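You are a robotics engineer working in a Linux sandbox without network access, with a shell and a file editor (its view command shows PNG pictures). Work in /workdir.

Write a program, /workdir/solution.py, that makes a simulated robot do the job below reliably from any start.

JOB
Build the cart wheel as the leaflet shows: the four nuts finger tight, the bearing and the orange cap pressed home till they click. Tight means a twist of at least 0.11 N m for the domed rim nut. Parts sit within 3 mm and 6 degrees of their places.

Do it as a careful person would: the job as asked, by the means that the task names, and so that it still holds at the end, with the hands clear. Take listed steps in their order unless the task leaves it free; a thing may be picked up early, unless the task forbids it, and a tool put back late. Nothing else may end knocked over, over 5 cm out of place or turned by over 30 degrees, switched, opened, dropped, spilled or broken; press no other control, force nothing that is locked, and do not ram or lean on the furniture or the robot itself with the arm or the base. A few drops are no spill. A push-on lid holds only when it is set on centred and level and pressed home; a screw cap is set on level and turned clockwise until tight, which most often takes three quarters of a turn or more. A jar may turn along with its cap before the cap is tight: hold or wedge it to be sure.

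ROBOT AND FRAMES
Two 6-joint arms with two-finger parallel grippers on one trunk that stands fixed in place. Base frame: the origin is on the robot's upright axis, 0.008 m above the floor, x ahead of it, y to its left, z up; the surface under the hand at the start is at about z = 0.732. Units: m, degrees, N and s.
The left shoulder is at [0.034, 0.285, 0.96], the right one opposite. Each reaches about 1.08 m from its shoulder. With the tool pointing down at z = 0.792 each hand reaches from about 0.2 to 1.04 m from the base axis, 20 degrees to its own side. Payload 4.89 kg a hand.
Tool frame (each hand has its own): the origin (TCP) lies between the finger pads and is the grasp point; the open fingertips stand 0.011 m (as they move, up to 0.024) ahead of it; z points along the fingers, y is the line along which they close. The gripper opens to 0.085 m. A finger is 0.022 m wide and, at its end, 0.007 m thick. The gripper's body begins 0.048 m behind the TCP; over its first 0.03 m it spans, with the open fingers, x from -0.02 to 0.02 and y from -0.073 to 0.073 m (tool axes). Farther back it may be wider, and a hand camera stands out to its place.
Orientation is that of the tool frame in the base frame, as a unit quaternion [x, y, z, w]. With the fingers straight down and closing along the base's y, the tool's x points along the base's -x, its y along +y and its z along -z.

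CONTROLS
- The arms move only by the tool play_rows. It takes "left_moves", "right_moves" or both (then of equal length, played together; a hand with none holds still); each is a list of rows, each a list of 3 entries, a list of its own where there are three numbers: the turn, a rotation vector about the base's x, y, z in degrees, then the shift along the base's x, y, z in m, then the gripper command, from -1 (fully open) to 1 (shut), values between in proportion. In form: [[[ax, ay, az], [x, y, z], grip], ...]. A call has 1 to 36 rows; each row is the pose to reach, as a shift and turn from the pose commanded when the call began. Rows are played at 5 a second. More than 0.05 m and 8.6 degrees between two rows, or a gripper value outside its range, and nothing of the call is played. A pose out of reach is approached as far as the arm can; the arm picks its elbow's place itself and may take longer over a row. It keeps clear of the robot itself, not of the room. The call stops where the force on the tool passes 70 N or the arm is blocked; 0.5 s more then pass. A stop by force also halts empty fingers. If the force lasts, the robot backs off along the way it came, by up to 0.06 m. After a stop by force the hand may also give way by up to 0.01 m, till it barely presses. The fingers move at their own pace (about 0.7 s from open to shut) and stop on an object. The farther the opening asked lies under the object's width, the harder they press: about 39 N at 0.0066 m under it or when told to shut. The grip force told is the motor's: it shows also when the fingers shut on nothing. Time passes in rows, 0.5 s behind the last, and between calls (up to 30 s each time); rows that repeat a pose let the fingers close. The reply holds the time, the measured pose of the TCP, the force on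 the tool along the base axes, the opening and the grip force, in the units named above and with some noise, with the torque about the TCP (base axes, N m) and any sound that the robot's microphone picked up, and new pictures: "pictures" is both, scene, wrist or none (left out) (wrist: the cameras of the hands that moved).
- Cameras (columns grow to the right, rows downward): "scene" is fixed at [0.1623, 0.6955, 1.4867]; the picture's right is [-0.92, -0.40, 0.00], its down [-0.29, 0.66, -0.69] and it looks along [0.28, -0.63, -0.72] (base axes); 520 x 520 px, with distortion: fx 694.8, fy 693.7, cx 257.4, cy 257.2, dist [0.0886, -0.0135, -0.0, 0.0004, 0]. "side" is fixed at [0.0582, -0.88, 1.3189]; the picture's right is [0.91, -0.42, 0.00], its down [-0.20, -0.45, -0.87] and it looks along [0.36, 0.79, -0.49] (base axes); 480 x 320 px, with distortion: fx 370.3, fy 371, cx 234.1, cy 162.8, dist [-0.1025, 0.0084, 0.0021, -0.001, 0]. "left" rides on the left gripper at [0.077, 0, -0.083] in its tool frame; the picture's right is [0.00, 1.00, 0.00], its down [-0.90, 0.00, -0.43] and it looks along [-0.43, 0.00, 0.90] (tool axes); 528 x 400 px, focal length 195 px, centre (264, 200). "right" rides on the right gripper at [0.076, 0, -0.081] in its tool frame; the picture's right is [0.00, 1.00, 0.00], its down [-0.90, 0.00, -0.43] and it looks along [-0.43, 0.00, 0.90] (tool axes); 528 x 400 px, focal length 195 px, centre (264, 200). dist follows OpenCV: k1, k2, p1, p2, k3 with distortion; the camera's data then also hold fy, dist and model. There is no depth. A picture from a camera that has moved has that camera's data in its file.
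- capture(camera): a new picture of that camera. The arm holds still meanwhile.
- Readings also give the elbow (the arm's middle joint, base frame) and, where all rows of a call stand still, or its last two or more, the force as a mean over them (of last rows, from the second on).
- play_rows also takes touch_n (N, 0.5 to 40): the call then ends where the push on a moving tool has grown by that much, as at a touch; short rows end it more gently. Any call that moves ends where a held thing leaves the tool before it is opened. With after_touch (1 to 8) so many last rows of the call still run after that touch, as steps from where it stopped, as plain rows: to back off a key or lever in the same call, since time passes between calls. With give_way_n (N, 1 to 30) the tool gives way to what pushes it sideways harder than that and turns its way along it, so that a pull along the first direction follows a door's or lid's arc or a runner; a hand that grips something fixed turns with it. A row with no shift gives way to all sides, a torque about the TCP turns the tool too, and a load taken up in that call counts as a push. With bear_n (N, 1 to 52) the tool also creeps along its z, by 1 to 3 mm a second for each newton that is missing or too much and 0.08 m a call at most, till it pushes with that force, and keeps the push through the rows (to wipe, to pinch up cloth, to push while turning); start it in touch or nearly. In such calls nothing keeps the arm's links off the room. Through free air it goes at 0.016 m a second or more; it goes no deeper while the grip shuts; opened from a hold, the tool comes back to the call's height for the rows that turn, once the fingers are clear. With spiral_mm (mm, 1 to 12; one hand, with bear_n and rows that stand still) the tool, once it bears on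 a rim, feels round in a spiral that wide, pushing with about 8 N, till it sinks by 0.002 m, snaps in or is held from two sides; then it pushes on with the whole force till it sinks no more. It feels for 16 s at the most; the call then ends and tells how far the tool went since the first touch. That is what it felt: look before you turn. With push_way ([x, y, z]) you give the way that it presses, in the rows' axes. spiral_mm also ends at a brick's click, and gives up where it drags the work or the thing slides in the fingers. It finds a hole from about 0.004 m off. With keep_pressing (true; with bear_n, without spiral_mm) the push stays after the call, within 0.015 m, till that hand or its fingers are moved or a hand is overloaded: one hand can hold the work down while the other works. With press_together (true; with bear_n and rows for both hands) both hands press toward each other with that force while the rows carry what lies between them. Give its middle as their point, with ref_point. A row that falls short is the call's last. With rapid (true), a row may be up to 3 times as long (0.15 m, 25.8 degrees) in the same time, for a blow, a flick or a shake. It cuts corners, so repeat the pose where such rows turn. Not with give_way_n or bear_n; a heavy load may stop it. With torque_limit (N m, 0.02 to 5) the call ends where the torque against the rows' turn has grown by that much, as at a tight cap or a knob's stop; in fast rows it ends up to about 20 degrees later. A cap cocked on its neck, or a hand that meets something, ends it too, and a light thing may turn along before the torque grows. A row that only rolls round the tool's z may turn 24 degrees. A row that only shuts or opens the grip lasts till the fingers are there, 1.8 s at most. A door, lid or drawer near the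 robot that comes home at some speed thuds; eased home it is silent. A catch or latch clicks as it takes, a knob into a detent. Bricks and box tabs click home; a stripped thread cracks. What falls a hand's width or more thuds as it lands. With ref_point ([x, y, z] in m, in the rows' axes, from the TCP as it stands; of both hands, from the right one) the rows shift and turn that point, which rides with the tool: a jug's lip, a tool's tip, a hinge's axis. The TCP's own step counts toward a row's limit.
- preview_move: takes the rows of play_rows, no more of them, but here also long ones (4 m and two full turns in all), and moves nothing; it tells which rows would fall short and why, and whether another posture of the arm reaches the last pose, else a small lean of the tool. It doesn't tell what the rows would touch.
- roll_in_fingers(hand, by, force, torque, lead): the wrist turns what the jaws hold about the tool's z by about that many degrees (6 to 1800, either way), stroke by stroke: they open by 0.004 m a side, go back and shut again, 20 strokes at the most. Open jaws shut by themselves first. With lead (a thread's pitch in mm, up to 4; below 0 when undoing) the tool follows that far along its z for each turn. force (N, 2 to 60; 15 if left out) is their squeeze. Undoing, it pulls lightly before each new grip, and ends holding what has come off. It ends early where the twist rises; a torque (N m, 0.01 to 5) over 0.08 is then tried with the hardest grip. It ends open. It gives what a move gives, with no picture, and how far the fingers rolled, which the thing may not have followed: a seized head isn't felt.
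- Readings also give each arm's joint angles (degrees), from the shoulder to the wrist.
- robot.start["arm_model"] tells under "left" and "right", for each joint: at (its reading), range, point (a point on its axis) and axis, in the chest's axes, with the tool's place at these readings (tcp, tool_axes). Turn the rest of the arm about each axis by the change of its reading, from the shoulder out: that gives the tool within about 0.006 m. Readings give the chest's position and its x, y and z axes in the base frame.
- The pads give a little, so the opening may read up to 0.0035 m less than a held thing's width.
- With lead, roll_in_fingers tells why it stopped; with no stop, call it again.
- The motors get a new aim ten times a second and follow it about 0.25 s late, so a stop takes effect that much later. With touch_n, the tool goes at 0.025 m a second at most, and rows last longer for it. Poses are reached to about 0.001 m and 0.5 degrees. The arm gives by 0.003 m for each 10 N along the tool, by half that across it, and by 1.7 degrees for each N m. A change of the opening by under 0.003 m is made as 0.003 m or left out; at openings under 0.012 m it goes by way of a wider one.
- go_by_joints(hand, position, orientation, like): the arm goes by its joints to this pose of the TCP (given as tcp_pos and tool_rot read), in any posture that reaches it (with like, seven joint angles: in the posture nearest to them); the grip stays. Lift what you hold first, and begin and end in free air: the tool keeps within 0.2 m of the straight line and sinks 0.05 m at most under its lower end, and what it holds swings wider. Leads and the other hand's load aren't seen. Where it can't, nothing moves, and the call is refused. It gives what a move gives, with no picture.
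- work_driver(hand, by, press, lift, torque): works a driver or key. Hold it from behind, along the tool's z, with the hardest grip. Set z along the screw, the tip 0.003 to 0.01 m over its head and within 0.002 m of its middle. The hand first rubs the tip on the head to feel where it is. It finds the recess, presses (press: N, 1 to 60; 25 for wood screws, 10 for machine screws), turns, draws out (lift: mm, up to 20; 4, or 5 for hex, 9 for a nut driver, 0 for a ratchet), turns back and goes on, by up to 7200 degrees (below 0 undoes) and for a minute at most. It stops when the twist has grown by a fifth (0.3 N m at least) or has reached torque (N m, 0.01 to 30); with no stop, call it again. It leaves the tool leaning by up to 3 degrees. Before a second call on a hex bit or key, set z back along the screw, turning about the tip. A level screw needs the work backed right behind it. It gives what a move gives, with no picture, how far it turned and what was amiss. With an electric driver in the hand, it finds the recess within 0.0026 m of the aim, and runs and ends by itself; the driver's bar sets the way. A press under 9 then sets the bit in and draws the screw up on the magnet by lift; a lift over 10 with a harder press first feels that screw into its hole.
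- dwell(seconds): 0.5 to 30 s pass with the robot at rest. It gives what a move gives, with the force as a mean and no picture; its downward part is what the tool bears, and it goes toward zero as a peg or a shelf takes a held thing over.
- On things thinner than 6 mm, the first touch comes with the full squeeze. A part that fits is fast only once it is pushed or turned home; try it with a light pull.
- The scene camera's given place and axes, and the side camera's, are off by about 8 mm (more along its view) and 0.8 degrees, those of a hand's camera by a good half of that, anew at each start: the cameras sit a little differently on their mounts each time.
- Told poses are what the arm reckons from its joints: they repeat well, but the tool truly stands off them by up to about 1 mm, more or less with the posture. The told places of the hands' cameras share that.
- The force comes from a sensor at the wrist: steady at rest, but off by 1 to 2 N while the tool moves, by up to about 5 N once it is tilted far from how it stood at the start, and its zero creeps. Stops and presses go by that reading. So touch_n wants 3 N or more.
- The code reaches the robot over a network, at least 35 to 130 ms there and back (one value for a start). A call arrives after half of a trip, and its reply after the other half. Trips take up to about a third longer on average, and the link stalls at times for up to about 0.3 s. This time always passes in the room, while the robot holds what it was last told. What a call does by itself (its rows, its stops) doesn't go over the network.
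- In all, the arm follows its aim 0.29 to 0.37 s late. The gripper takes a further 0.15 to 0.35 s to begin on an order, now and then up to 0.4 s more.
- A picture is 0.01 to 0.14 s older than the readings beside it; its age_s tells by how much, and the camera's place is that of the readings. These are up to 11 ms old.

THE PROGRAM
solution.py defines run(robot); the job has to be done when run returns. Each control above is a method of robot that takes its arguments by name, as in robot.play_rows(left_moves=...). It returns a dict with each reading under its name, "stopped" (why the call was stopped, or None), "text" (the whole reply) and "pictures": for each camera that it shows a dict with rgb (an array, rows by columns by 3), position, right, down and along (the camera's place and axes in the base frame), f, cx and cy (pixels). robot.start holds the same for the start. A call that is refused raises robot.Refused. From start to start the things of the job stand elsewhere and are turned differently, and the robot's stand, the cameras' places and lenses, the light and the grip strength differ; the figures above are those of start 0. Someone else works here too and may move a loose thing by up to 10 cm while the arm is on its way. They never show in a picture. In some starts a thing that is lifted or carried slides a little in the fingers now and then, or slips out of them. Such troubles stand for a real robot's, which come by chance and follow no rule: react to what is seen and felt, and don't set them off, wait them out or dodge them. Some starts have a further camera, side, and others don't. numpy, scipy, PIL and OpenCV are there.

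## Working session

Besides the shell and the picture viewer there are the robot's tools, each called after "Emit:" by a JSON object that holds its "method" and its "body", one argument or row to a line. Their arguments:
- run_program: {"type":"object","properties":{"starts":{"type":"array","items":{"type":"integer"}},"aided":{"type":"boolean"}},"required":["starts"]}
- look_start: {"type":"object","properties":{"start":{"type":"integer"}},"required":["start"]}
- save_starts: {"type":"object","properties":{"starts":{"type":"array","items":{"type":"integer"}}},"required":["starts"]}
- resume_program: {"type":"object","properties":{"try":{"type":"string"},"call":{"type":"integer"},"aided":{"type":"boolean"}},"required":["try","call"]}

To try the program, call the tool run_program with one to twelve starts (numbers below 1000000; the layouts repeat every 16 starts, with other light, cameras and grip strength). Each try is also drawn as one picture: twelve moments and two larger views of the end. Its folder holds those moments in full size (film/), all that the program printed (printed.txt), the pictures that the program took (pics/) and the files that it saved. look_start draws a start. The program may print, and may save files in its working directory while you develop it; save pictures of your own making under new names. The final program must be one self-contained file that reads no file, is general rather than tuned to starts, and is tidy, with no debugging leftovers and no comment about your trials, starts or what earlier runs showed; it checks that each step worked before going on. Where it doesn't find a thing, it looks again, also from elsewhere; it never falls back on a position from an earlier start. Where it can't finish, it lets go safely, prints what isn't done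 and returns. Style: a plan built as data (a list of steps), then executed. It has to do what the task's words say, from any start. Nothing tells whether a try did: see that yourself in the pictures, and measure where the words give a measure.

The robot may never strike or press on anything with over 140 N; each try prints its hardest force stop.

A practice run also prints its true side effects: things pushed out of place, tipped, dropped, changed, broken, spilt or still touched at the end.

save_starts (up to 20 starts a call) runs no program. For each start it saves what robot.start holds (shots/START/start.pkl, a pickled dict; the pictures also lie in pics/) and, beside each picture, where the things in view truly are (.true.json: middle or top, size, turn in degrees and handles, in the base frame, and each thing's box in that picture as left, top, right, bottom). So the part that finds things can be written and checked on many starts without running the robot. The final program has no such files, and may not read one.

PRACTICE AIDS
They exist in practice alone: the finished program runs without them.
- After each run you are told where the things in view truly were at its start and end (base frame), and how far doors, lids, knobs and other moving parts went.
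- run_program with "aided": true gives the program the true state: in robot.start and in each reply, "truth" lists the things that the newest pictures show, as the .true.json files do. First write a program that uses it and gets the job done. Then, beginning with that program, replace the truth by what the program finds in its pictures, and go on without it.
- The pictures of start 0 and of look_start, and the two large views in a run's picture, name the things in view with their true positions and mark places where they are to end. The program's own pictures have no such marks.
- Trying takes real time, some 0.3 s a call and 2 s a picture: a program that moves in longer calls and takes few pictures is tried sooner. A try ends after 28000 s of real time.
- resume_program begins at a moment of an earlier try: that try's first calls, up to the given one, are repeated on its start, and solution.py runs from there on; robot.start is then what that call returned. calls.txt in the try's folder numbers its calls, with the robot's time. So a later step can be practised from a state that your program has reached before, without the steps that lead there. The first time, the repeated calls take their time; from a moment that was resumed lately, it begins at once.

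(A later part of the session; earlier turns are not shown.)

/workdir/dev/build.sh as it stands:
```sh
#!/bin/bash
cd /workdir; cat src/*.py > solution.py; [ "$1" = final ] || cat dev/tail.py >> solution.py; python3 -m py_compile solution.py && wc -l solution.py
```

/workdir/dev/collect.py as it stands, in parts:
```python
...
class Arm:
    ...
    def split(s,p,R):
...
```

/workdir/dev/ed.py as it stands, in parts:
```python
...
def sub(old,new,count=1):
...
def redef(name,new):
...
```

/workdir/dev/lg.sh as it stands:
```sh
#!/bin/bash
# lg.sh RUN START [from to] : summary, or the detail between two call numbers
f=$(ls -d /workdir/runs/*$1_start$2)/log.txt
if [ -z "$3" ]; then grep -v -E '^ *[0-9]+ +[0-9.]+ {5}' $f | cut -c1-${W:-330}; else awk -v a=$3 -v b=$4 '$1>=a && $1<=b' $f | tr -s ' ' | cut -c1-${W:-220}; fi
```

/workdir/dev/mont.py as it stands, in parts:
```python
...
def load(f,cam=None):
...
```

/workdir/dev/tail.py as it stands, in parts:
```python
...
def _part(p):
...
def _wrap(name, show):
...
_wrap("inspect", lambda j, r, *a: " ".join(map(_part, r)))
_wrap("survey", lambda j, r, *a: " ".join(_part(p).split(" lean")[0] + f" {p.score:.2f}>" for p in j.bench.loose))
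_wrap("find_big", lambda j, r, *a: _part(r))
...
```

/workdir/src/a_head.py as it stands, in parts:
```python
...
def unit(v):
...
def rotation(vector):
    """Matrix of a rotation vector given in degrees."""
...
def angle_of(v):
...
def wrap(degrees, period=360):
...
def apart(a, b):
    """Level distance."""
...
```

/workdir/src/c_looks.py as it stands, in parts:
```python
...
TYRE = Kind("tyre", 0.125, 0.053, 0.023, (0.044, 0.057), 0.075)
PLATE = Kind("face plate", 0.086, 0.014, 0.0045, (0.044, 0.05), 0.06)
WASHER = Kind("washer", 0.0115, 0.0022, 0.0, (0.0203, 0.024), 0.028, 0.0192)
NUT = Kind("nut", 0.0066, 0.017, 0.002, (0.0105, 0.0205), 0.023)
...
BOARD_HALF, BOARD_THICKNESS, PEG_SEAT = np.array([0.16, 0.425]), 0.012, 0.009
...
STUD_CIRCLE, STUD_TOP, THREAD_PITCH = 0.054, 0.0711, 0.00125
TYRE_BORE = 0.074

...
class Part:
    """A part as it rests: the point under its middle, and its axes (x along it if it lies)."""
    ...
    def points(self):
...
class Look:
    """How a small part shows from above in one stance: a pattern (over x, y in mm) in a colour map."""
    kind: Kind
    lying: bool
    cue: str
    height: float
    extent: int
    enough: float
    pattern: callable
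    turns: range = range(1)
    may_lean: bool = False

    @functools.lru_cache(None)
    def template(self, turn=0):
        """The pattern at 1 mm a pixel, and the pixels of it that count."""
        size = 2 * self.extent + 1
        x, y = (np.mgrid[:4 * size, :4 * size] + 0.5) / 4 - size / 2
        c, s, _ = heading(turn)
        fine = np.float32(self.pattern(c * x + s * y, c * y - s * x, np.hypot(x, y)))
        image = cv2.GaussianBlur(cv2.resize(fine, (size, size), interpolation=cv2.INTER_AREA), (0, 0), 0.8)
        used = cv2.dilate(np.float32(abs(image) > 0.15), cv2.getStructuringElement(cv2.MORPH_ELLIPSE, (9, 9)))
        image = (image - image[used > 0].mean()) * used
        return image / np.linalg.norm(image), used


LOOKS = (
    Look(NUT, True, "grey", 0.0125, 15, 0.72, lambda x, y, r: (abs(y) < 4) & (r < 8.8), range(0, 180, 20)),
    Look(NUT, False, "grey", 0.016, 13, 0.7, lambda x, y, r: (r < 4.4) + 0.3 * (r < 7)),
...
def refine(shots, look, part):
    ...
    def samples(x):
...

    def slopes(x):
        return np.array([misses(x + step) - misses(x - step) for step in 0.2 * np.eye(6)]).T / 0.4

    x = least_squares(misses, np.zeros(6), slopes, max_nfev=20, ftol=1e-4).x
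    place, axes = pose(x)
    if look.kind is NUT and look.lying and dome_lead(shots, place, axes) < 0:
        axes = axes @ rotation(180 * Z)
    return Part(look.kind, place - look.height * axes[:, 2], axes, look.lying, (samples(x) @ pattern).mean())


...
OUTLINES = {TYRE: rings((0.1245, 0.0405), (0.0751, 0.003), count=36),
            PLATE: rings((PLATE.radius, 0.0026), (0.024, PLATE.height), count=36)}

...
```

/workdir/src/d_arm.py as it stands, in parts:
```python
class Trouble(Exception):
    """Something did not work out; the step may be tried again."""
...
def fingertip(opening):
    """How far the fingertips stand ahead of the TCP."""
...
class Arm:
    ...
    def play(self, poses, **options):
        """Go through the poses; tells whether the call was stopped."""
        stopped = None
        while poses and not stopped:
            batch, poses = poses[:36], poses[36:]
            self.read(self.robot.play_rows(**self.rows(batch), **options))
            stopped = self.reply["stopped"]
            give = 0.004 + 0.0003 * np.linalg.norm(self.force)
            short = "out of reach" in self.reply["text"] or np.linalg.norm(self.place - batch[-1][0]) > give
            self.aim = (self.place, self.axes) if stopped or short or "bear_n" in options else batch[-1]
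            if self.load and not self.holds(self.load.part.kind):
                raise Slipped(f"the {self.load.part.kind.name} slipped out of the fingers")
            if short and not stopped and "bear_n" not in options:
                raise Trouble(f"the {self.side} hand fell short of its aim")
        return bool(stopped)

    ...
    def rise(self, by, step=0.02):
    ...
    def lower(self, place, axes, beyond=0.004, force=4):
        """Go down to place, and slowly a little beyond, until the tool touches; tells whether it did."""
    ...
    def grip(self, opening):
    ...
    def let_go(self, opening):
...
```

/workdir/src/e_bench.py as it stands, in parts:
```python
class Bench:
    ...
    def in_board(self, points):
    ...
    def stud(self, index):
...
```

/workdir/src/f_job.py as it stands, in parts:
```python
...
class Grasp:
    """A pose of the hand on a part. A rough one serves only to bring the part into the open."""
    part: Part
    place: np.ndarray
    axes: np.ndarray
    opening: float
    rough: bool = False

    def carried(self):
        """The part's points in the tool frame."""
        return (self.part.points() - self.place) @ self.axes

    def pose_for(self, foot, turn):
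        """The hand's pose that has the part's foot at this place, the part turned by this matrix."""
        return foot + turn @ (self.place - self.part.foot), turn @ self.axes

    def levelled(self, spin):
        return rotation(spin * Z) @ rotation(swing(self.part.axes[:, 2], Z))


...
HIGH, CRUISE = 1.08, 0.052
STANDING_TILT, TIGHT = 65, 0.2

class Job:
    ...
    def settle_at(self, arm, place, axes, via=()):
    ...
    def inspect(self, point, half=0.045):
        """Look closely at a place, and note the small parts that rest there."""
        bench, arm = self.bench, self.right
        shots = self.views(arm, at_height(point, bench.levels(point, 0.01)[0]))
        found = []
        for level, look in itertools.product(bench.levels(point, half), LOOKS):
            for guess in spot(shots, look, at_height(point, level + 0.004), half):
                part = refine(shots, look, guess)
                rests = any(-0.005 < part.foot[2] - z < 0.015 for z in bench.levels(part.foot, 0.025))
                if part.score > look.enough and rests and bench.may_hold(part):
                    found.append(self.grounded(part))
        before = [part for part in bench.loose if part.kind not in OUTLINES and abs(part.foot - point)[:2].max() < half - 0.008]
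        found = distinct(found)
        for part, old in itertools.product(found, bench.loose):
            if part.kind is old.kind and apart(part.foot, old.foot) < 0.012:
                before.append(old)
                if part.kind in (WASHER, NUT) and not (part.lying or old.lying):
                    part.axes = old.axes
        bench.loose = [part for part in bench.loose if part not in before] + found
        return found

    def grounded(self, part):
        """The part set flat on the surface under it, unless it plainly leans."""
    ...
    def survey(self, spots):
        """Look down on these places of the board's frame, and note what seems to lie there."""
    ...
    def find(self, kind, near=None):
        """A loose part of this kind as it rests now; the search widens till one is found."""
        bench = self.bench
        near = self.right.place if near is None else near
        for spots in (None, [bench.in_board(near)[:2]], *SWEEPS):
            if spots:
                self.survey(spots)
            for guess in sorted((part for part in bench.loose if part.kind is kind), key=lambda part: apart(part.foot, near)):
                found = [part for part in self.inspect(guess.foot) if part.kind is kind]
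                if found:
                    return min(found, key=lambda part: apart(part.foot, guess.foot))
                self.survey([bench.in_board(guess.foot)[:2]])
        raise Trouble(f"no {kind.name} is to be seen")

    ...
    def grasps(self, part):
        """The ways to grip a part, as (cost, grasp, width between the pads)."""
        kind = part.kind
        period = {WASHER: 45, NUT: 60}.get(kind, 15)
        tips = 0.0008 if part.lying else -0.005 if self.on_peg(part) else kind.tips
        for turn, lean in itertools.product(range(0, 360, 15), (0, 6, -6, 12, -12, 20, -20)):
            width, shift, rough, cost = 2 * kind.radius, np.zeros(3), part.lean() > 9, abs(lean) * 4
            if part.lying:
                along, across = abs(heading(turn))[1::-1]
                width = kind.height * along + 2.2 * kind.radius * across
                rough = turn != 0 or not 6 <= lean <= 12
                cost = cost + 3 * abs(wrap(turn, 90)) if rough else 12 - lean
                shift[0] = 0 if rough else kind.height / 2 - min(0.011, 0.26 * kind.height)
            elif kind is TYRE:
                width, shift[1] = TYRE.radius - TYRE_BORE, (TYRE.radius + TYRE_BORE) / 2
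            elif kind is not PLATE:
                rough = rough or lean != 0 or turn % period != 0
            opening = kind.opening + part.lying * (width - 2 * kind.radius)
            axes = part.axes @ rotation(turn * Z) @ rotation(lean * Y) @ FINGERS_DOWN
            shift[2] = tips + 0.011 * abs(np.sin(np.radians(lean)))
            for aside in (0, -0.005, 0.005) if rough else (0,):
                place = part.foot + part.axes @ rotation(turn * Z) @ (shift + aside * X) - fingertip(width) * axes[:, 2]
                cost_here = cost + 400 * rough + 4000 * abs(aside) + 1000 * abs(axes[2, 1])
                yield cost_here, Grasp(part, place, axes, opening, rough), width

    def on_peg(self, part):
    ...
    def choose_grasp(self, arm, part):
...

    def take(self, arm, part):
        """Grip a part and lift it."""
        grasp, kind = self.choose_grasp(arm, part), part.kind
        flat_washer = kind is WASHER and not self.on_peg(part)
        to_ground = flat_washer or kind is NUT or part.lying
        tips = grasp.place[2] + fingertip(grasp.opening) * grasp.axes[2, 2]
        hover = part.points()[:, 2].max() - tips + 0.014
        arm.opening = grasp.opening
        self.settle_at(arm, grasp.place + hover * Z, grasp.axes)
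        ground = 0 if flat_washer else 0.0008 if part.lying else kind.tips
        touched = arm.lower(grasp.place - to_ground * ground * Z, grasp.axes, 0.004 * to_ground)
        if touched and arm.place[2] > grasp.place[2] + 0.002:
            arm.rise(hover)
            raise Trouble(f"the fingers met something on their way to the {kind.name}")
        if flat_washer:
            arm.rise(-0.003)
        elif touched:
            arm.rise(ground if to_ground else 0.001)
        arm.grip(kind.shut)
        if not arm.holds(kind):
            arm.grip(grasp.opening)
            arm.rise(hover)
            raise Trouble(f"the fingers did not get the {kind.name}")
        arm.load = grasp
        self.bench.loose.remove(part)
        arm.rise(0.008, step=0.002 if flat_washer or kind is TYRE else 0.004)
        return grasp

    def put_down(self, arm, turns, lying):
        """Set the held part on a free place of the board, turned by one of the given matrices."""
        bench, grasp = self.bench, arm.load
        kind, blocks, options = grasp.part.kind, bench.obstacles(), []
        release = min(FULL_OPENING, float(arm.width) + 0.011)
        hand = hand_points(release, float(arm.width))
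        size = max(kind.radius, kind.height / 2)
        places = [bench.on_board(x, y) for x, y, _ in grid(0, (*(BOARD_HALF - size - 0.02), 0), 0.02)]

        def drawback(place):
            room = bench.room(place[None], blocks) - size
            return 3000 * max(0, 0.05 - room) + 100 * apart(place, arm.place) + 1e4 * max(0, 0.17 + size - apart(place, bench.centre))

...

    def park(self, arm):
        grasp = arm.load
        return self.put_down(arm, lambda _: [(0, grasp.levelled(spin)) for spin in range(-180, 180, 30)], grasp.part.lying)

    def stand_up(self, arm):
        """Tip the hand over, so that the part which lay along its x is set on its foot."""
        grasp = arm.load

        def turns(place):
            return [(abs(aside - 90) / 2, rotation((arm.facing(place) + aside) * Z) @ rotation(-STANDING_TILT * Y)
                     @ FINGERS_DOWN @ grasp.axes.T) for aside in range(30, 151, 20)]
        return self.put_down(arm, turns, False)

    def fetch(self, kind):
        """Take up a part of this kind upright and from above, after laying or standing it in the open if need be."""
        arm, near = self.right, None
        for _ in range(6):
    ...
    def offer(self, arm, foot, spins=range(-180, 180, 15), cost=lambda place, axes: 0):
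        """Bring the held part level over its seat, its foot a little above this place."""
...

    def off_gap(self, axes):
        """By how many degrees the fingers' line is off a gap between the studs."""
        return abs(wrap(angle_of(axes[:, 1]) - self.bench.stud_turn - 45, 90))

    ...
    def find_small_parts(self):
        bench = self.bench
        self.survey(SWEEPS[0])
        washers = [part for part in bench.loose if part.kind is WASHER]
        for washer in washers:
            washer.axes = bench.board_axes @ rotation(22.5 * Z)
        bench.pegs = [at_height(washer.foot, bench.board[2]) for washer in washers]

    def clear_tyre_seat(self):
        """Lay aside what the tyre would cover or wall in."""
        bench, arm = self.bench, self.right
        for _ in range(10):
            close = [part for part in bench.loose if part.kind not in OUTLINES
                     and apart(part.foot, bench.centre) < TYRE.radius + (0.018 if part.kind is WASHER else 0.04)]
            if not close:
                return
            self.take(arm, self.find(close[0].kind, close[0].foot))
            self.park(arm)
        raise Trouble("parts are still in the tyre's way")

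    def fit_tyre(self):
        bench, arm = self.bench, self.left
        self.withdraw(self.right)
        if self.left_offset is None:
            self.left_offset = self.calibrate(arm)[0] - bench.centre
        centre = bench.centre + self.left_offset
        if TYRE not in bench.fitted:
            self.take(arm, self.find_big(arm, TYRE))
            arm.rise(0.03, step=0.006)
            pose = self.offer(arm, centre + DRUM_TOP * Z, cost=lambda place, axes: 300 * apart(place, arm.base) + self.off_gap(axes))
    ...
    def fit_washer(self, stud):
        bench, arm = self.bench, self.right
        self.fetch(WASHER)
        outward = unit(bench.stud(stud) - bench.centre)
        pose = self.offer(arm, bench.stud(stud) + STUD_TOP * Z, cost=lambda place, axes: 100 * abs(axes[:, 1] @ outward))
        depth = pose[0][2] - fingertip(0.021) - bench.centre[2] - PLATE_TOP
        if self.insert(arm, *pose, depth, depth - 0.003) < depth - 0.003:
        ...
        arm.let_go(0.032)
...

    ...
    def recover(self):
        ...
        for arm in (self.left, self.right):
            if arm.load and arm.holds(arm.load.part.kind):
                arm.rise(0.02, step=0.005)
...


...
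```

Emit:
{"method": "run_program", "body": {
  "starts": [97],
  "aided": true
}}

```text
start 97: the program ran to its end; ended at 917 s after 481 calls; force stops 0; side effects: none; picture: runs/021_start97/film.png
truly, at the start (base frame, m): flat-free tyre middle [0.527, 0.362, 0.774], turned 14.0 degrees; rim face plate middle [0.603, -0.207, 0.755], turned -64.0 degrees; bearing spacer tube middle [0.434, -0.446, 0.746], turned 8.0 degrees; rim washer middle [0.38, 0.122, 0.758], turned -84.0 degrees; rim washer middle [0.386, 0.061, 0.758], turned -84.0 degrees; rim washer middle [0.392, -0.001, 0.758], turned -84.0 degrees; rim washer middle [0.398, -0.063, 0.758], turned -84.0 degrees; wheel bearing middle [0.665, -0.395, 0.749], turned 7.0 degrees; hub dust cap middle [0.512, -0.458, 0.742], turned 66.0 degrees; domed rim nut middle [0.377, -0.324, 0.742], turned 100.0 degrees; domed rim nut middle [0.401, -0.218, 0.754], turned 78.0 degrees; domed rim nut middle [0.453, -0.098, 0.754], turned -13.0 degrees; domed rim nut middle [0.41, -0.373, 0.754], turned 138.0 degrees; wheel rim middle [0.518, 0.03, 0.786], turned -84.0 degrees; cart wheel kit board middle [0.518, 0.03, 0.752], turned -84.0 degrees; cart wheel leaflet middle [0.825, 0.156, 0.869], turned -83.0 degrees
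truly, at the end (base frame, m): flat-free tyre middle [0.527, 0.362, 0.774], turned 14.0 degrees; rim face plate middle [0.604, -0.207, 0.755], turned -64.0 degrees; bearing spacer tube middle [0.434, -0.446, 0.746], turned 8.0 degrees; rim washer middle [0.38, 0.123, 0.758], turned -84.0 degrees; rim washer middle [0.386, 0.061, 0.758], turned -84.0 degrees; rim washer middle [0.392, -0.001, 0.758], turned -84.0 degrees; rim washer middle [0.638, 0.072, 0.749], turned -113.0 degrees; wheel bearing middle [0.665, -0.395, 0.749], turned 7.0 degrees; hub dust cap middle [0.512, -0.458, 0.742], turned 66.0 degrees; domed rim nut middle [0.377, -0.324, 0.742], turned 100.0 degrees; domed rim nut middle [0.402, -0.218, 0.754], turned 78.0 degrees; domed rim nut middle [0.453, -0.098, 0.754], turned -13.0 degrees; domed rim nut middle [0.411, -0.373, 0.754], turned 138.0 degrees; wheel rim middle [0.518, 0.031, 0.786], turned -84.0 degrees; cart wheel kit board middle [0.518, 0.031, 0.752], turned -84.0 degrees; cart wheel leaflet middle [0.825, 0.156, 0.869], turned -83.0 degrees
22.5 1.5 -0.8 22.0/0>22.4/0-- 21.2/2>21.2/2++ 21.2/3>21.2/2++ 21.2/3>21.2/3++ 21.6/0>21.6/0--
22.5 1.5 -0.2 21.2/10>21.6/0-- 21.2/9>21.6/0-- 20.8/9>22.0/0-- 21.2/0>21.2/0-- 21.2/5>22.4/0--
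22.5 1.5 0.4 20.8/10>20.8/0-- 21.2/1>21.2/1++ 21.2/1>21.2/1++ 20.8/9>20.8/0-- 20.8/9>20.8/0--
22.5 3.5 -0.8 21.2/4>21.2/3++ 21.2/6>21.2/5+- 21.2/3>21.2/2++ 21.2/3>21.2/3++ 21.2/3>21.2/3++
22.5 3.5 -0.2 21.2/9>21.2/0-- 21.2/7>21.6/0-- 22.4/1>22.0/0-- 21.2/8>21.6/0-- 21.2/0>21.6/0--
22.5 3.5 0.4 21.2/11>21.2/0-- 20.4/9>18.8/0-- 21.2/2>21.2/1++ 20.8/9>20.8/0-- 21.2/6>22.0/0--
0 1.5 -0.8 23.2/0>23.6/0-- 22.8/0>22.8/1++ 22.8/2>22.8/2++ 22.8/0>22.8/1++ 23.2/0>23.6/0--
0 1.5 -0.2 22.8/3>22.8/3++ 23.2/0>23.6/0-- 22.8/3>22.8/3++ 22.8/0>22.8/0-- 22.8/2>22.8/2++
0 1.5 0.4 22.8/6>22.8/5++ 22.8/7>23.2/0-- 22.8/4>22.8/4++ 22.4/5>23.6/0-- 22.8/3>22.8/3++
0 3.5 -0.8 22.8/0>22.8/1++ 22.8/3>22.8/2++ 22.8/0>22.8/1+- 23.2/2>22.8/1++ 22.8/2>22.8/3++
0 3.5 -0.2 22.8/6>22.8/6++ 22.8/1>22.8/2++ 22.8/3>22.8/3++ 23.2/0>22.8/0-- 22.8/3>22.8/3++
0 3.5 0.4 22.8/8>22.8/0-- 22.8/0>22.8/0-- 22.8/0>22.8/0++ 22.8/5>22.8/5++ 22.8/0>22.8/2++
The wheel is built.
```

```bash
cd /workdir; cat dev/t4.py dev/ds.py dev/mont.py; cd dev; python3 - <<'EOF'
from ed import *
sub("""    return Part(look.kind, place - look.height * axes[:, 2], axes, look.lying, (samples(x) @ pattern).mean())""",
"""    values = samples(x)
    score = unit(values.mean(0)) @ pattern * np.linalg.norm(values, axis=1).max()
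    return Part(look.kind, place + axes @ [look.shift, 0, -look.height], axes, look.lying, score)""")
sub("""    may_lean: bool = False

""","""    may_lean: bool = False
    shift: float = 0.0

""")
sub("(abs(y) < 4) & (r < 8.8), range(0, 180, 20)),","(abs(y) < 4) & (r < 8.8), range(0, 180, 20), shift=0.001),")
EOF
time python3 t4.py | cut -c1-260
```

```text
from lib import *
import collections
R=collections.defaultdict(list)
for s in S:
    d,top,zb,sh=setup(s)
    for k in d:
        if k.endswith('_0') and not k.startswith('plate'):
            t=d[k]['target']; shots=[sh(k),sh(k[:-1]+'1')]
            if k.startswith('wash'): t=min([x for x in d[k]['truth'] if 'washer' in x['name']],key=lambda x:apart(x['centre'],t['centre']))
            c=[refine(shots,L,x) for L in LOOKS for z in(zb+.004,zb-0.008) for x in spot(shots,L,at_height(t['centre'],z),0.012)]
            c.sort(key=lambda x:-x.score)
            if not c: continue
            b=c[0]; o=max([x.score for x in c if (x.kind,x.lying)!=(b.kind,b.lying)],default=0)
            assert b.kind.name.split()[-1]==t['name'].split()[-1],(s,k)
            e=(b.foot-at_height(t['centre'],t['foot_top_z'][0]))*1e3
            if b.lean()<9: R[b.kind.name,b.lying].append([b.score,b.score-o,np.hypot(*e[:2]),e[2],e@b.axes[:,0],dome_lead(shots,b.foot+0.0125*Z,b.axes)])
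np.set_printoptions(precision=2)
for k,v in R.items(): v=np.array(v); print(k,len(v),'min',v.min(0),'mean',v.mean(0),'max',v.max(0))
import pickle,numpy as np,cv2,sys
sys.path.insert(0,'/workdir/dev')
from mont import mont
S=[97,99,100,101,102,104,105,106,109,110,111]
def D(s): return pickle.load(open(f'/workdir/runs/013_start{s}/D.pkl','rb'))
def bgr(v): return np.ascontiguousarray(v['pic']['rgb'][...,::-1])
import sys,pickle,numpy as np,cv2
def load(f,cam=None):
    if f.endswith('.png'): return cv2.imread(f)
    r=pickle.load(open(f,'rb')); p=r['pictures'] if 'pictures' in r else {'x':r}; p=p[cam] if cam else list(p.values())[0]
    return np.ascontiguousarray(p['rgb'][...,::-1])
def mont(ims,cols,out,scale=1):
    ims=[cv2.resize(i,None,fx=scale,fy=scale,interpolation=cv2.INTER_CUBIC) for i in ims]
    h=max(i.shape[0] for i in ims); w=max(i.shape[1] for i in ims)
    rows=(len(ims)+cols-1)//cols
    M=np.zeros((rows*h,cols*w,3),np.uint8)
    for k,i in enumerate(ims): M[k//cols*h:k//cols*h+i.shape[0],k%cols*w:k%cols*w+i.shape[1]]=i if i.ndim==3 else i[...,None]
    cv2.imwrite(out,M)
('nut', True) 43 min [ 0.88  0.06  0.04 -2.42 -1.28  1.79] mean [ 0.93  0.15  0.68 -0.14  0.04  3.78] max [0.96 0.24 1.8  4.62 1.8  6.2 ]
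('washer', False) 22 min [ 0.93  0.93  0.17 -1.55 -1.51 -1.6 ] mean [ 0.96  0.96  0.78 -0.52 -0.15 -0.1 ] max [0.98 0.98 1.61 1.18 1.15 0.6 ]
('spacer tube', True) 1 min [ 0.93  0.13  1.63  0.06  0.09 -0.12] mean [ 0.93  0.13  1.63  0.06  0.09 -0.12] max [ 0.93  0.13  1.63  0.06  0.09 -0.12]
('cap', False) 9 min [ 0.95  0.95  0.03 -1.1  -0.94 -2.  ] mean [ 0.97  0.97  0.51  0.11 -0.   -0.25] max [0.98 0.98 0.99 1.24 0.53 0.76]
('spacer tube', False) 9 min [ 0.88  0.21  0.33  0.03 -0.76 -0.96] mean [ 0.91  0.38  0.63  0.42 -0.18  0.02] max [0.93 0.89 0.86 0.99 0.56 1.7 ]
('bearing', False) 9 min [ 0.95  0.38  0.34 -0.39 -1.76 -1.92] mean [ 0.96  0.53  0.73  0.12 -0.42  0.14] max [0.97 0.96 1.93 0.8  0.43 1.57]
('nut', False) 1 min [ 0.88  0.13  1.45 -0.33 -1.06 -0.81] mean [ 0.88  0.13  1.45 -0.33 -1.06 -0.81] max [ 0.88  0.13  1.45 -0.33 -1.06 -0.81]
real	0m19.432s
user	0m19.367s
sys	0m0.282s
```

```bash
cd /workdir/dev; python3 - <<'EOF'
from ed import *
sub("""    rough: bool = False

""","""    rough: bool = False
    light: bool = False

""")
sub('''"""A pose of the hand on a part. A rough one serves only to bring the part into the open."""''',
    '''"""A pose of the hand on a part. A rough or light one serves only to bring the part to a better place."""''')
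sub("""            if self.load and not self.holds(self.load.part.kind):
""","""            if self.load and not self.holds(self.load):
""")
redef("holds","""
    def holds(self, grasp):
        least, most = grasp.part.kind.widths
        gone = "left the tool" in str(self.reply["stopped"])
        return least < self.width < most and (not gone if grasp.light else self.squeeze > 4)
""")
sub("arm.holds(arm.load.part.kind)","arm.holds(arm.load)")
sub("""                rough = turn != 0 or not 6 <= lean <= 12
                cost = cost + 3 * abs(wrap(turn, 90)) if rough else 12 - lean
""","""                rough = turn != 0 or lean not in ((0, 6) if kind is NUT else (6, 12))
                cost = cost + 3 * abs(wrap(turn, 90)) if rough else 12 - lean
""")
sub("tips = 0.0008 if part.lying else","tips = 0.0005 if part.lying else")
sub("yield cost_here, Grasp(part, place, axes, opening, rough), width","yield cost_here, Grasp(part, place, axes, opening, rough or light, light), width")
sub("""        period = {WASHER: 45, NUT: 60}.get(kind, 15)
""","""        light = kind is WASHER and not self.on_peg(part)
        period = 15 if light else {WASHER: 45, NUT: 60}.get(kind, 15)
""")
redef("take",'''
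    def take(self, arm, part):
        """Grip a part and lift it."""
        grasp, kind = self.choose_grasp(arm, part), part.kind
        to_ground = grasp.light or kind is NUT or part.lying
        tips = grasp.place[2] + fingertip(grasp.opening) * grasp.axes[2, 2]
        hover = part.points()[:, 2].max() - tips + 0.014
        arm.opening = grasp.opening
        self.settle_at(arm, grasp.place + hover * Z, grasp.axes)
        ground = 0.0005 if part.lying else kind.tips
        touched = arm.lower(grasp.place - to_ground * ground * Z, grasp.axes, 0.004 * to_ground)
        if touched and arm.place[2] > grasp.place[2] + 0.002:
            arm.rise(hover)
            raise Trouble(f"the fingers met something on their way to the {kind.name}")
        if grasp.light:
            self.pinch_lightly(arm, grasp.opening)
        else:
            if touched:
                arm.rise(ground if to_ground else 0.001)
            arm.grip(kind.shut)
        if not arm.holds(grasp):
            arm.grip(grasp.opening)
            arm.rise(hover)
            raise Trouble(f"the fingers did not get the {kind.name}")
        arm.load = grasp
        self.bench.loose.remove(part)
        arm.rise(0.009, step=0.0015 if grasp.light or kind is TYRE else 0.004)
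        return grasp

    def pinch_lightly(self, arm, opening):
        """A firm grip squeezes out a washer that lies flat: feel its width, then close barely onto it."""
        arm.rise(-0.0035)
        arm.grip(0.0205)
        aim = float(arm.width) + 0.0008
        for _ in range(4):
            arm.grip(opening)
            arm.grip(aim)
            if 0.4 < arm.squeeze < 5:
                return
            aim += 0.0003 * np.sign(arm.squeeze - 2)
''')
redef("park",'''
    def park(self, arm):
        """Lay the held part aside; a lightly held washer goes on a free peg, where the fingers can get round it."""
        bench, grasp = self.bench, arm.load
        pegs = [peg for peg in bench.pegs if apart(peg, bench.centre) > TYRE.radius + 0.02
                and all(apart(peg, part.foot) > 0.025 for part in bench.loose)]
        if not (grasp.light and pegs):
            return self.put_down(arm, lambda _: [(0, grasp.levelled(spin)) for spin in range(-180, 180, 30)], grasp.part.lying)
        peg = min(pegs, key=lambda peg: apart(peg, arm.place)) + PEG_SEAT * Z
        place, axes = self.offer(arm, peg + 0.004 * Z, cost=self.across_radius)
        arm.lower(place, axes, 0.003, force=3)
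        arm.let_go(WASHER.opening)
        bench.loose.append(Part(WASHER, peg, rotation(angle_of(axes[:, 0]) * Z)))
        arm.rise(0.02)
        return peg
''')
sub('''    def off_gap(self, axes):
''','''    def across_radius(self, place, axes):
        """Zero where the fingers close along the wheel's round."""
        return 100 * abs(axes[:, 1] @ unit((place - self.bench.centre) * [1, 1, 0]))

    def off_gap(self, axes):
''')
sub("""        outward = unit(bench.stud(stud) - bench.centre)
        pose = self.offer(arm, bench.stud(stud) + STUD_TOP * Z, cost=lambda place, axes: 100 * abs(axes[:, 1] @ outward))
""","""        pose = self.offer(arm, bench.stud(stud) + STUD_TOP * Z, cost=self.across_radius)
""")
sub("""            for guess in sorted((part for part in bench.loose if part.kind is kind), key=lambda part: apart(part.foot, near)):
""","""            guesses = [part for part in bench.loose if part.kind is kind]
            for guess in sorted(guesses, key=lambda part: apart(part.foot, near) - self.on_peg(part)):
""")
sub("""        bench.loose = [part for part in bench.loose if part not in before] + found
""","""        bench.loose = [part for part in bench.loose if part not in before] + found
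        for part in filter(self.on_peg, found):
            bench.pegs = [peg for peg in bench.pegs if apart(peg, part.foot) > 0.02] + [part.foot - PEG_SEAT * Z]
""")
sub("""            washer.axes = bench.board_axes @ rotation(22.5 * Z)
""","""            washer.foot[2], washer.axes = bench.board[2] + PEG_SEAT, bench.board_axes @ rotation(22.5 * Z)
""")
redef("clear_tyre_seat",'''
    def clear_tyre_seat(self):
        """Lay aside what the tyre would cover or wall in."""
        bench, arm = self.bench, self.right

        def in_the_way(parts):
            return [part for part in parts if part.kind not in OUTLINES
                    and apart(part.foot, bench.centre) < TYRE.radius + (0.018 if part.kind is WASHER else 0.04)]

        for _ in range(12):
            if not in_the_way(bench.loose):
                return
            place = in_the_way(bench.loose)[0].foot
            found = in_the_way(self.inspect(place))
            if found:
                self.take(arm, min(found, key=lambda part: apart(part.foot, place)))
                self.park(arm)
            else:
                self.survey([bench.in_board(place)[:2]])
        raise Trouble("parts are still in the tyre's way")
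''')
sub("STANDING_TILT, TIGHT = 65, 0.2","STANDING_TILT, TIGHT = 66, 0.2")
sub('''_wrap("survey", lambda j, r, *a: " ".join(_part(p).split(" lean")[0] + f" {p.score:.2f}>" for p in j.bench.loose))''',
'''_seen = []
def _new(j, r, *a):
    new = [p for p in j.bench.loose if p not in _seen]; _seen.extend(new)
    return " ".join(_part(p).split(" lean")[0] + f" {p.score:.2f}>" for p in new)
_wrap("survey", _new)''')
EOF
./build.sh
```

```text
1349 solution.py
```

Emit:
{"method": "run_program", "body": {
  "starts": [97,104],
  "aided": true
}}

```text
start 97: the program ran to its end; ended at 203 s after 123 calls; force stops 0; side effects: none; picture: runs/022_start97/film.png
truly, at the start (base frame, m): flat-free tyre middle [0.527, 0.362, 0.774], turned 14.0 degrees; rim face plate middle [0.603, -0.207, 0.755], turned -64.0 degrees; bearing spacer tube middle [0.434, -0.446, 0.746], turned 8.0 degrees; rim washer middle [0.38, 0.122, 0.758], turned -84.0 degrees; rim washer middle [0.386, 0.061, 0.758], turned -84.0 degrees; rim washer middle [0.392, -0.001, 0.758], turned -84.0 degrees; rim washer middle [0.398, -0.063, 0.758], turned -84.0 degrees; wheel bearing middle [0.665, -0.395, 0.749], turned 7.0 degrees; hub dust cap middle [0.512, -0.458, 0.742], turned 66.0 degrees; domed rim nut middle [0.377, -0.324, 0.742], turned 100.0 degrees; domed rim nut middle [0.401, -0.218, 0.754], turned 78.0 degrees; domed rim nut middle [0.453, -0.098, 0.754], turned -13.0 degrees; domed rim nut middle [0.41, -0.373, 0.754], turned 138.0 degrees; wheel rim middle [0.518, 0.03, 0.786], turned -84.0 degrees; cart wheel kit board middle [0.518, 0.03, 0.752], turned -84.0 degrees; cart wheel leaflet middle [0.825, 0.156, 0.869], turned -83.0 degrees
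truly, at the end (base frame, m): flat-free tyre middle [0.517, 0.031, 0.777], turned -90.0 degrees; rim face plate middle [0.603, -0.207, 0.755], turned -64.0 degrees; bearing spacer tube middle [0.434, -0.446, 0.746], turned 8.0 degrees; rim washer middle [0.38, 0.122, 0.758], turned -84.0 degrees; rim washer middle [0.623, 0.182, 0.749], turned -114.0 degrees; rim washer middle [0.38, 0.198, 0.749], turned -84.0 degrees; rim washer middle [0.398, -0.063, 0.758], turned -84.0 degrees; wheel bearing middle [0.665, -0.395, 0.749], turned 7.0 degrees; hub dust cap middle [0.512, -0.458, 0.742], turned 66.0 degrees; domed rim nut middle [0.377, -0.324, 0.742], turned 100.0 degrees; domed rim nut middle [0.401, -0.218, 0.754], turned 78.0 degrees; domed rim nut middle [0.454, -0.135, 0.754], turned -14.0 degrees; domed rim nut middle [0.41, -0.373, 0.754], turned 138.0 degrees; wheel rim middle [0.518, 0.03, 0.786], turned -84.0 degrees; cart wheel kit board middle [0.518, 0.031, 0.752], turned -84.0 degrees; folded work t-shirt middle [0.621, -0.245, 0.54], turned -83.0 degrees
solution.py:420: RuntimeWarning: invalid value encountered in sqrt
  return np.sqrt(0.0575 ** 2 - (opening / 2 - 0.0055) ** 2) - 0.033
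CRASH

start 104: the program ran to its end; ended at 196 s after 123 calls; force stops 0; side effects: none; picture: runs/022_start104/film.png
truly, at the start (base frame, m): flat-free tyre middle [0.435, 0.259, 0.768], turned -167.0 degrees; rim face plate middle [0.582, -0.255, 0.749], turned -68.0 degrees; bearing spacer tube middle [0.508, -0.394, 0.763], turned -76.0 degrees; rim washer middle [0.377, 0.087, 0.752], turned -88.0 degrees; rim washer middle [0.379, 0.025, 0.752], turned -88.0 degrees; rim washer middle [0.382, -0.037, 0.752], turned -88.0 degrees; rim washer middle [0.385, -0.099, 0.752], turned -88.0 degrees; wheel bearing middle [0.57, -0.477, 0.737], turned -158.0 degrees; hub dust cap middle [0.364, -0.312, 0.748], turned -38.0 degrees; domed rim nut middle [0.325, -0.116, 0.737], turned -118.0 degrees; domed rim nut middle [0.374, -0.371, 0.749], turned 46.0 degrees; domed rim nut middle [0.514, -0.12, 0.749], turned -136.0 degrees; domed rim nut middle [0.421, -0.462, 0.737], turned -87.0 degrees; wheel rim middle [0.509, -0.012, 0.78], turned -88.0 degrees; cart wheel leaflet middle [0.865, 0.0, 0.863], turned -79.0 degrees; cart wheel kit board middle [0.509, -0.012, 0.746], turned -88.0 degrees
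truly, at the end (base frame, m): flat-free tyre middle [0.509, -0.013, 0.771], turned 117.0 degrees; rim face plate middle [0.582, -0.255, 0.749], turned -68.0 degrees; bearing spacer tube middle [0.508, -0.394, 0.763], turned -76.0 degrees; rim washer middle [0.377, 0.087, 0.752], turned -88.0 degrees; rim washer middle [0.602, 0.152, 0.743], turned -88.0 degrees; rim washer middle [0.395, -0.177, 0.743], turned -88.0 degrees; rim washer middle [0.385, -0.099, 0.752], turned -88.0 degrees; wheel bearing middle [0.57, -0.477, 0.737], turned -158.0 degrees; hub dust cap middle [0.364, -0.312, 0.748], turned -38.0 degrees; domed rim nut middle [0.325, -0.116, 0.737], turned -118.0 degrees; domed rim nut middle [0.374, -0.371, 0.749], turned 46.0 degrees; domed rim nut middle [0.437, -0.235, 0.749], turned -140.0 degrees; domed rim nut middle [0.421, -0.462, 0.737], turned -87.0 degrees; wheel rim middle [0.509, -0.012, 0.78], turned -88.0 degrees; cart wheel kit board middle [0.509, -0.012, 0.746], turned -88.0 degrees; cart wheel leaflet middle [0.865, 0.0, 0.863], turned -79.0 degrees
solution.py:420: RuntimeWarning: invalid value encountered in sqrt
  return np.sqrt(0.0575 ** 2 - (opening / 2 - 0.0055) ** 2) - 0.033
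CRASH
```

```bash
cd /workdir; W=250 dev/lg.sh 022 97; W=170 dev/lg.sh 022 97 90 114
```

```text
   0    0.0 STEP find_rim
  15   24.6   calibrate [517.9  30.5 748.1] [2.2 0.4 0.7 2.3 2.7 7.9]
  18   32.2   feel_height 55.4
  19   33.3 STEP find_board
  19   33.3 STEP find_tyre
  21   38.1 STEP find_small_parts
  33   54.4   survey <plate [  60. -243.    0.] 0.00> <tyre [ 33. 332.   0.] 0.00> <cap [ -54. -485.  -12.] 0.96> <nut lying [ -77. -122.    0.] 0.94> <nut lying [-148. -391.    0.] 0.93> <nut lying [-142. -236.    0.] 0.92> <washer [-127.  106.    4
  33   54.4 STEP clear_tyre_seat
  37   60.3   inspect <nut lying [ -77. -122.    0.] lean=0 s=0.96 err=[ 0.2 -0.5 -0.2] dyaw=-90 tilt=90>
  38   60.3   choose_grasp rough=False lean=6 roll=56 open=24
  53   84.4   inspect <washer [-128.  -19.    9.] lean=0 s=0.83 err=[ 0.2 -0.2 -0.2] dyaw=112 tilt=0>
  54   84.4   choose_grasp rough=False lean=0 roll=36 open=28
  68  107.2   inspect <washer [-128.   43.    9.] lean=0 s=0.85 err=[ 0.  -0.2 -0.2] dyaw=112 tilt=0>
  69  107.2   choose_grasp rough=False lean=0 roll=31 open=28
  79  125.7 STEP fit_tyre
  89  140.6   calibrate [518.   30.9 748.4] [ -3.5   2.    4.7 -18.8  32.5 -35.8]
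  93  147.2   find_big <tyre [ 40. 332.   0.] lean=0 s=0.89 err=[-2.1  2.5 -0.2] dyaw=-14 tilt=0>
  94  147.2   choose_grasp rough=False lean=0 roll=17 open=75
 105  169.6   insert 20.6 of 17.0
 110  178.8   feel_height 54.9
 113  186.0   feel_height 54.4
 115  189.9 STEP fit_plate
 119  197.0   measure_wheel [517.7  30.5 747.8] 50.4 err [-0.3  0.5 -0.2] -0.6
 123  202.6   find_big <plate [  61. -245.    0.] lean=0 s=0.62 err=[ 0.2 -0.2 -0.2] dyaw=135 tilt=0>
 123  202.6 CRASH turn r
  File "solution.py", line 864, in choose_grasp
    room = self.bench.room(grasp.place + hand_points(grasp.opening, width) @ grasp.axes.T, blocks)
                                         ~~~~~~~~~~~^^^^^^^^^^^^^^^^^^^^^^
  File "solution.py", line 433, in hand_points
    for y in np.linspace(y0, y1, int((y1 - y0) / 0.015) + 2)])
             ~~~~~~~~~~~^^^^^^^^^^^^^^^^^^^^^^^^^^^^^^^^^^^^
    raise ValueError(
        f"Number of samples, {num}, must be non-negative."
    )
ValueError: Number of samples, -1, must be non-negative.

 91 144.1 glide<travel l 10 [ 2.1 392.6 230.5] F [-0. 0. -1.] Tz=-0.01 w=85.2/0 PIC
 92 145.7 glide<travel l 4 [ 32.4 349.3 230.7] F [-0. 1. -0.] Tz=0.0 w=85.2/0 PIC
 93 147.2 glide<travel l 4 [ 54.1 396.9 230.3] F [-1. -0. 0.] Tz=-0.01 w=85.2/0 PIC
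 93 147.2 find_big <tyre [ 40. 332. 0.] lean=0 s=0.89 err=[-2.1 2.5 -0.2] dyaw=-14 tilt=0>
 94 147.2 choose_grasp rough=False lean=0 roll=17 open=75
 95 150.0 glide<travel l 7 [ 56.7 233.4 81.6] F [ 0. -0. -0.] Tz=0.0 w=75.2/0 
 96 151.4 glide<settle_at l 3 [ 56.8 233.5 81.7] F [ 0. -0. -0.] Tz=0.0 w=75.2/0 
 97 154.3 lower<take l 11 [ 55.7 233.8 44.5] F [ 0. 0. -0.] Tz=0.01 w=75.2/0 
 98 156.5 grip<take l 1 [ 55.2 234.3 45.2] F [-3. 4. 3.] Tz=-0.04 w=51.6/35 
 99 158.7 move<rise l 7 [ 55.8 233.6 51.5] F [-0. 0. -7.] Tz=-0.02 w=51.6/36 held[-1. -0.5 0.3] tilt=1 
 100 160.6 move<rise l 6 [ 55.5 232.9 82.8] F [-0. 0. -7.] Tz=0.0 w=51.6/36 held[-1.5 -0.2 -0.4] tilt=0 
 102 164.0 glide<travel l 13 [-100. 10.6 108.8] F [ 0. 0. -6.] Tz=0.01 w=51.6/35 held[-1.8 -0.7 -0.4] tilt=1 
 103 165.3 glide<settle_at l 3 [-99. 9.6 108. ] F [ 0. 0. -6.] Tz=0.0 w=51.6/35 held[-2. -0.9 0.3] tilt=1 
 104 167.5 lower<insert l 7 [-98.4 10.1 96.5] F [ 0. 0. -6.] Tz=0.0 w=51.6/35 held[-1.6 -1.4 -0.2] tilt=1 
 105 169.6 lower<insert l 7 [-98.5 10.1 79.6] F [-0. -0. -5.] Tz=0.01 w=51.6/35 held[-0.5 -0.3 0.9] tilt=2 
 105 169.6 insert 20.6 of 17.0
 106 170.9 grip<let_go l 1 [-98.2 10. 80.4] F [ 0. 0. -0.] Tz=0.01 w=62.0/0 
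 107 172.3 move<rise l 3 [-98.3 10.4 120.6] F [-0. -0. -1.] Tz=-0.01 w=62.0/0 
 108 174.4 glide<travel l 7 [-61. -78.2 95.5] F [0. 0. 0.] Tz=-0.01 w=13.6/0 
 109 175.8 glide<settle_at l 3 [-61. -78.2 95.7] F [0. 0. 0.] Tz=-0.01 w=13.6/0 
 110 178.8 lower<feel_height l 11 [-61.7 -78.8 79.4] F [0. 0. 1.] Tz=-0.01 w=13.6/0 the force on the tool changed by as much as was 
 110 178.8 feel_height 54.9
 111 181.7 glide<travel l 11 [46.6 89.2 95.4] F [-0. -0. 0.] Tz=0.02 w=13.6/0 
 112 183.0 glide<settle_at l 3 [47.3 88.5 95.3] F [-0. -0. 0.] Tz=0.01 w=13.6/0 
 113 186.0 lower<feel_height l 11 [47.5 88.3 78.9] F [-1. -0. 2.] Tz=0.01 w=13.6/0 the force on the tool changed by as much as was 
 113 186.0 feel_height 54.4
 114 187.0 move<rise l 1 [ 47.1 88.6 108.8] F [-0. 0. -1.] Tz=0.0 w=13.6/0 
```

```bash
cd /workdir/dev; python3 - <<'EOF'
from ed import *
sub("""            elif kind is not PLATE:
""","""            elif kind is PLATE:
                width = 2 * COLLAR_RADIUS
            else:
""")
sub("TYRE_BORE = 0.074","TYRE_BORE, COLLAR_RADIUS = 0.074, 0.024")
sub("(0.024, PLATE.height)","(COLLAR_RADIUS, PLATE.height)")
EOF
./build.sh
```

```text
1351 solution.py
```

Emit:
{"method": "run_program", "body": {
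  "starts": [97,104],
  "aided": true
}}

```text
start 97: the program ran to its end; ended at 1023 s after 703 calls; force stops 0; side effects: none; picture: runs/023_start97/film.png
truly, at the start (base frame, m): flat-free tyre middle [0.527, 0.362, 0.774], turned 14.0 degrees; rim face plate middle [0.603, -0.207, 0.755], turned -64.0 degrees; bearing spacer tube middle [0.434, -0.446, 0.746], turned 8.0 degrees; rim washer middle [0.38, 0.122, 0.758], turned -84.0 degrees; rim washer middle [0.386, 0.061, 0.758], turned -84.0 degrees; rim washer middle [0.392, -0.001, 0.758], turned -84.0 degrees; rim washer middle [0.398, -0.063, 0.758], turned -84.0 degrees; wheel bearing middle [0.665, -0.395, 0.749], turned 7.0 degrees; hub dust cap middle [0.512, -0.458, 0.742], turned 66.0 degrees; domed rim nut middle [0.377, -0.324, 0.742], turned 100.0 degrees; domed rim nut middle [0.401, -0.218, 0.754], turned 78.0 degrees; domed rim nut middle [0.453, -0.098, 0.754], turned -13.0 degrees; domed rim nut middle [0.41, -0.373, 0.754], turned 138.0 degrees; wheel rim middle [0.518, 0.03, 0.786], turned -84.0 degrees; cart wheel kit board middle [0.518, 0.03, 0.752], turned -84.0 degrees; cart wheel leaflet middle [0.825, 0.156, 0.869], turned -83.0 degrees
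truly, at the end (base frame, m): flat-free tyre middle [0.518, 0.03, 0.777], turned -76.0 degrees; rim face plate middle [0.518, 0.031, 0.811], turned -85.0 degrees; bearing spacer tube middle [0.434, -0.446, 0.746], turned 8.0 degrees; rim washer middle [0.552, 0.073, 0.808], turned -145.0 degrees; rim washer middle [0.476, 0.065, 0.808], turned -114.0 degrees; rim washer middle [0.483, -0.011, 0.808], turned 164.0 degrees; rim washer middle [0.381, -0.064, 0.749], turned -68.0 degrees; wheel bearing middle [0.665, -0.395, 0.749], turned 7.0 degrees; hub dust cap middle [0.512, -0.458, 0.742], turned 66.0 degrees; domed rim nut middle [0.377, -0.324, 0.742], turned 100.0 degrees; domed rim nut middle [0.401, -0.218, 0.754], turned 78.0 degrees; domed rim nut middle [0.454, -0.135, 0.754], turned -13.0 degrees; domed rim nut middle [0.41, -0.373, 0.754], turned 138.0 degrees
Not done: put on washer 4; measure the studs; screw on nut 1; screw on nut 2; screw on nut 3; screw on nut 4; measure the hub; put in the spacer tube; press in the bearing; press on the cap; take the hands clear

start 104: the program ran to its end; ended at 368 s after 236 calls; force stops 0; side effects: none; picture: runs/023_start104/film.png
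truly, at the start (base frame, m): flat-free tyre middle [0.435, 0.259, 0.768], turned -167.0 degrees; rim face plate middle [0.582, -0.255, 0.749], turned -68.0 degrees; bearing spacer tube middle [0.508, -0.394, 0.763], turned -76.0 degrees; rim washer middle [0.377, 0.087, 0.752], turned -88.0 degrees; rim washer middle [0.379, 0.025, 0.752], turned -88.0 degrees; rim washer middle [0.382, -0.037, 0.752], turned -88.0 degrees; rim washer middle [0.385, -0.099, 0.752], turned -88.0 degrees; wheel bearing middle [0.57, -0.477, 0.737], turned -158.0 degrees; hub dust cap middle [0.364, -0.312, 0.748], turned -38.0 degrees; domed rim nut middle [0.325, -0.116, 0.737], turned -118.0 degrees; domed rim nut middle [0.374, -0.371, 0.749], turned 46.0 degrees; domed rim nut middle [0.514, -0.12, 0.749], turned -136.0 degrees; domed rim nut middle [0.421, -0.462, 0.737], turned -87.0 degrees; wheel rim middle [0.509, -0.012, 0.78], turned -88.0 degrees; cart wheel leaflet middle [0.865, 0.0, 0.863], turned -79.0 degrees; cart wheel kit board middle [0.509, -0.012, 0.746], turned -88.0 degrees
truly, at the end (base frame, m): flat-free tyre middle [0.509, -0.012, 0.771], turned 117.0 degrees; rim face plate middle [0.509, -0.012, 0.805], turned -87.0 degrees; bearing spacer tube middle [0.508, -0.394, 0.763], turned -76.0 degrees; rim washer middle [0.545, 0.027, 0.802], turned -147.0 degrees; rim washer middle [0.605, 0.15, 0.743], turned -86.0 degrees; rim washer middle [0.396, -0.178, 0.743], turned -87.0 degrees; rim washer middle [0.386, -0.1, 0.752], turned -72.0 degrees; wheel bearing middle [0.57, -0.477, 0.737], turned -158.0 degrees; hub dust cap middle [0.364, -0.312, 0.748], turned -38.0 degrees; domed rim nut middle [0.325, -0.116, 0.737], turned -118.0 degrees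; domed rim nut middle [0.374, -0.371, 0.749], turned 46.0 degrees; domed rim nut middle [0.439, -0.236, 0.749], turned -142.0 degrees; domed rim nut middle [0.421, -0.462, 0.737], turned -87.0 degrees
Not done: put on washer 2; put on washer 3; put on washer 4; measure the studs; screw on nut 1; screw on nut 2; screw on nut 3; screw on nut 4; measure the hub; put in the spacer tube; press in the bearing; press on the cap; take the hands clear
```

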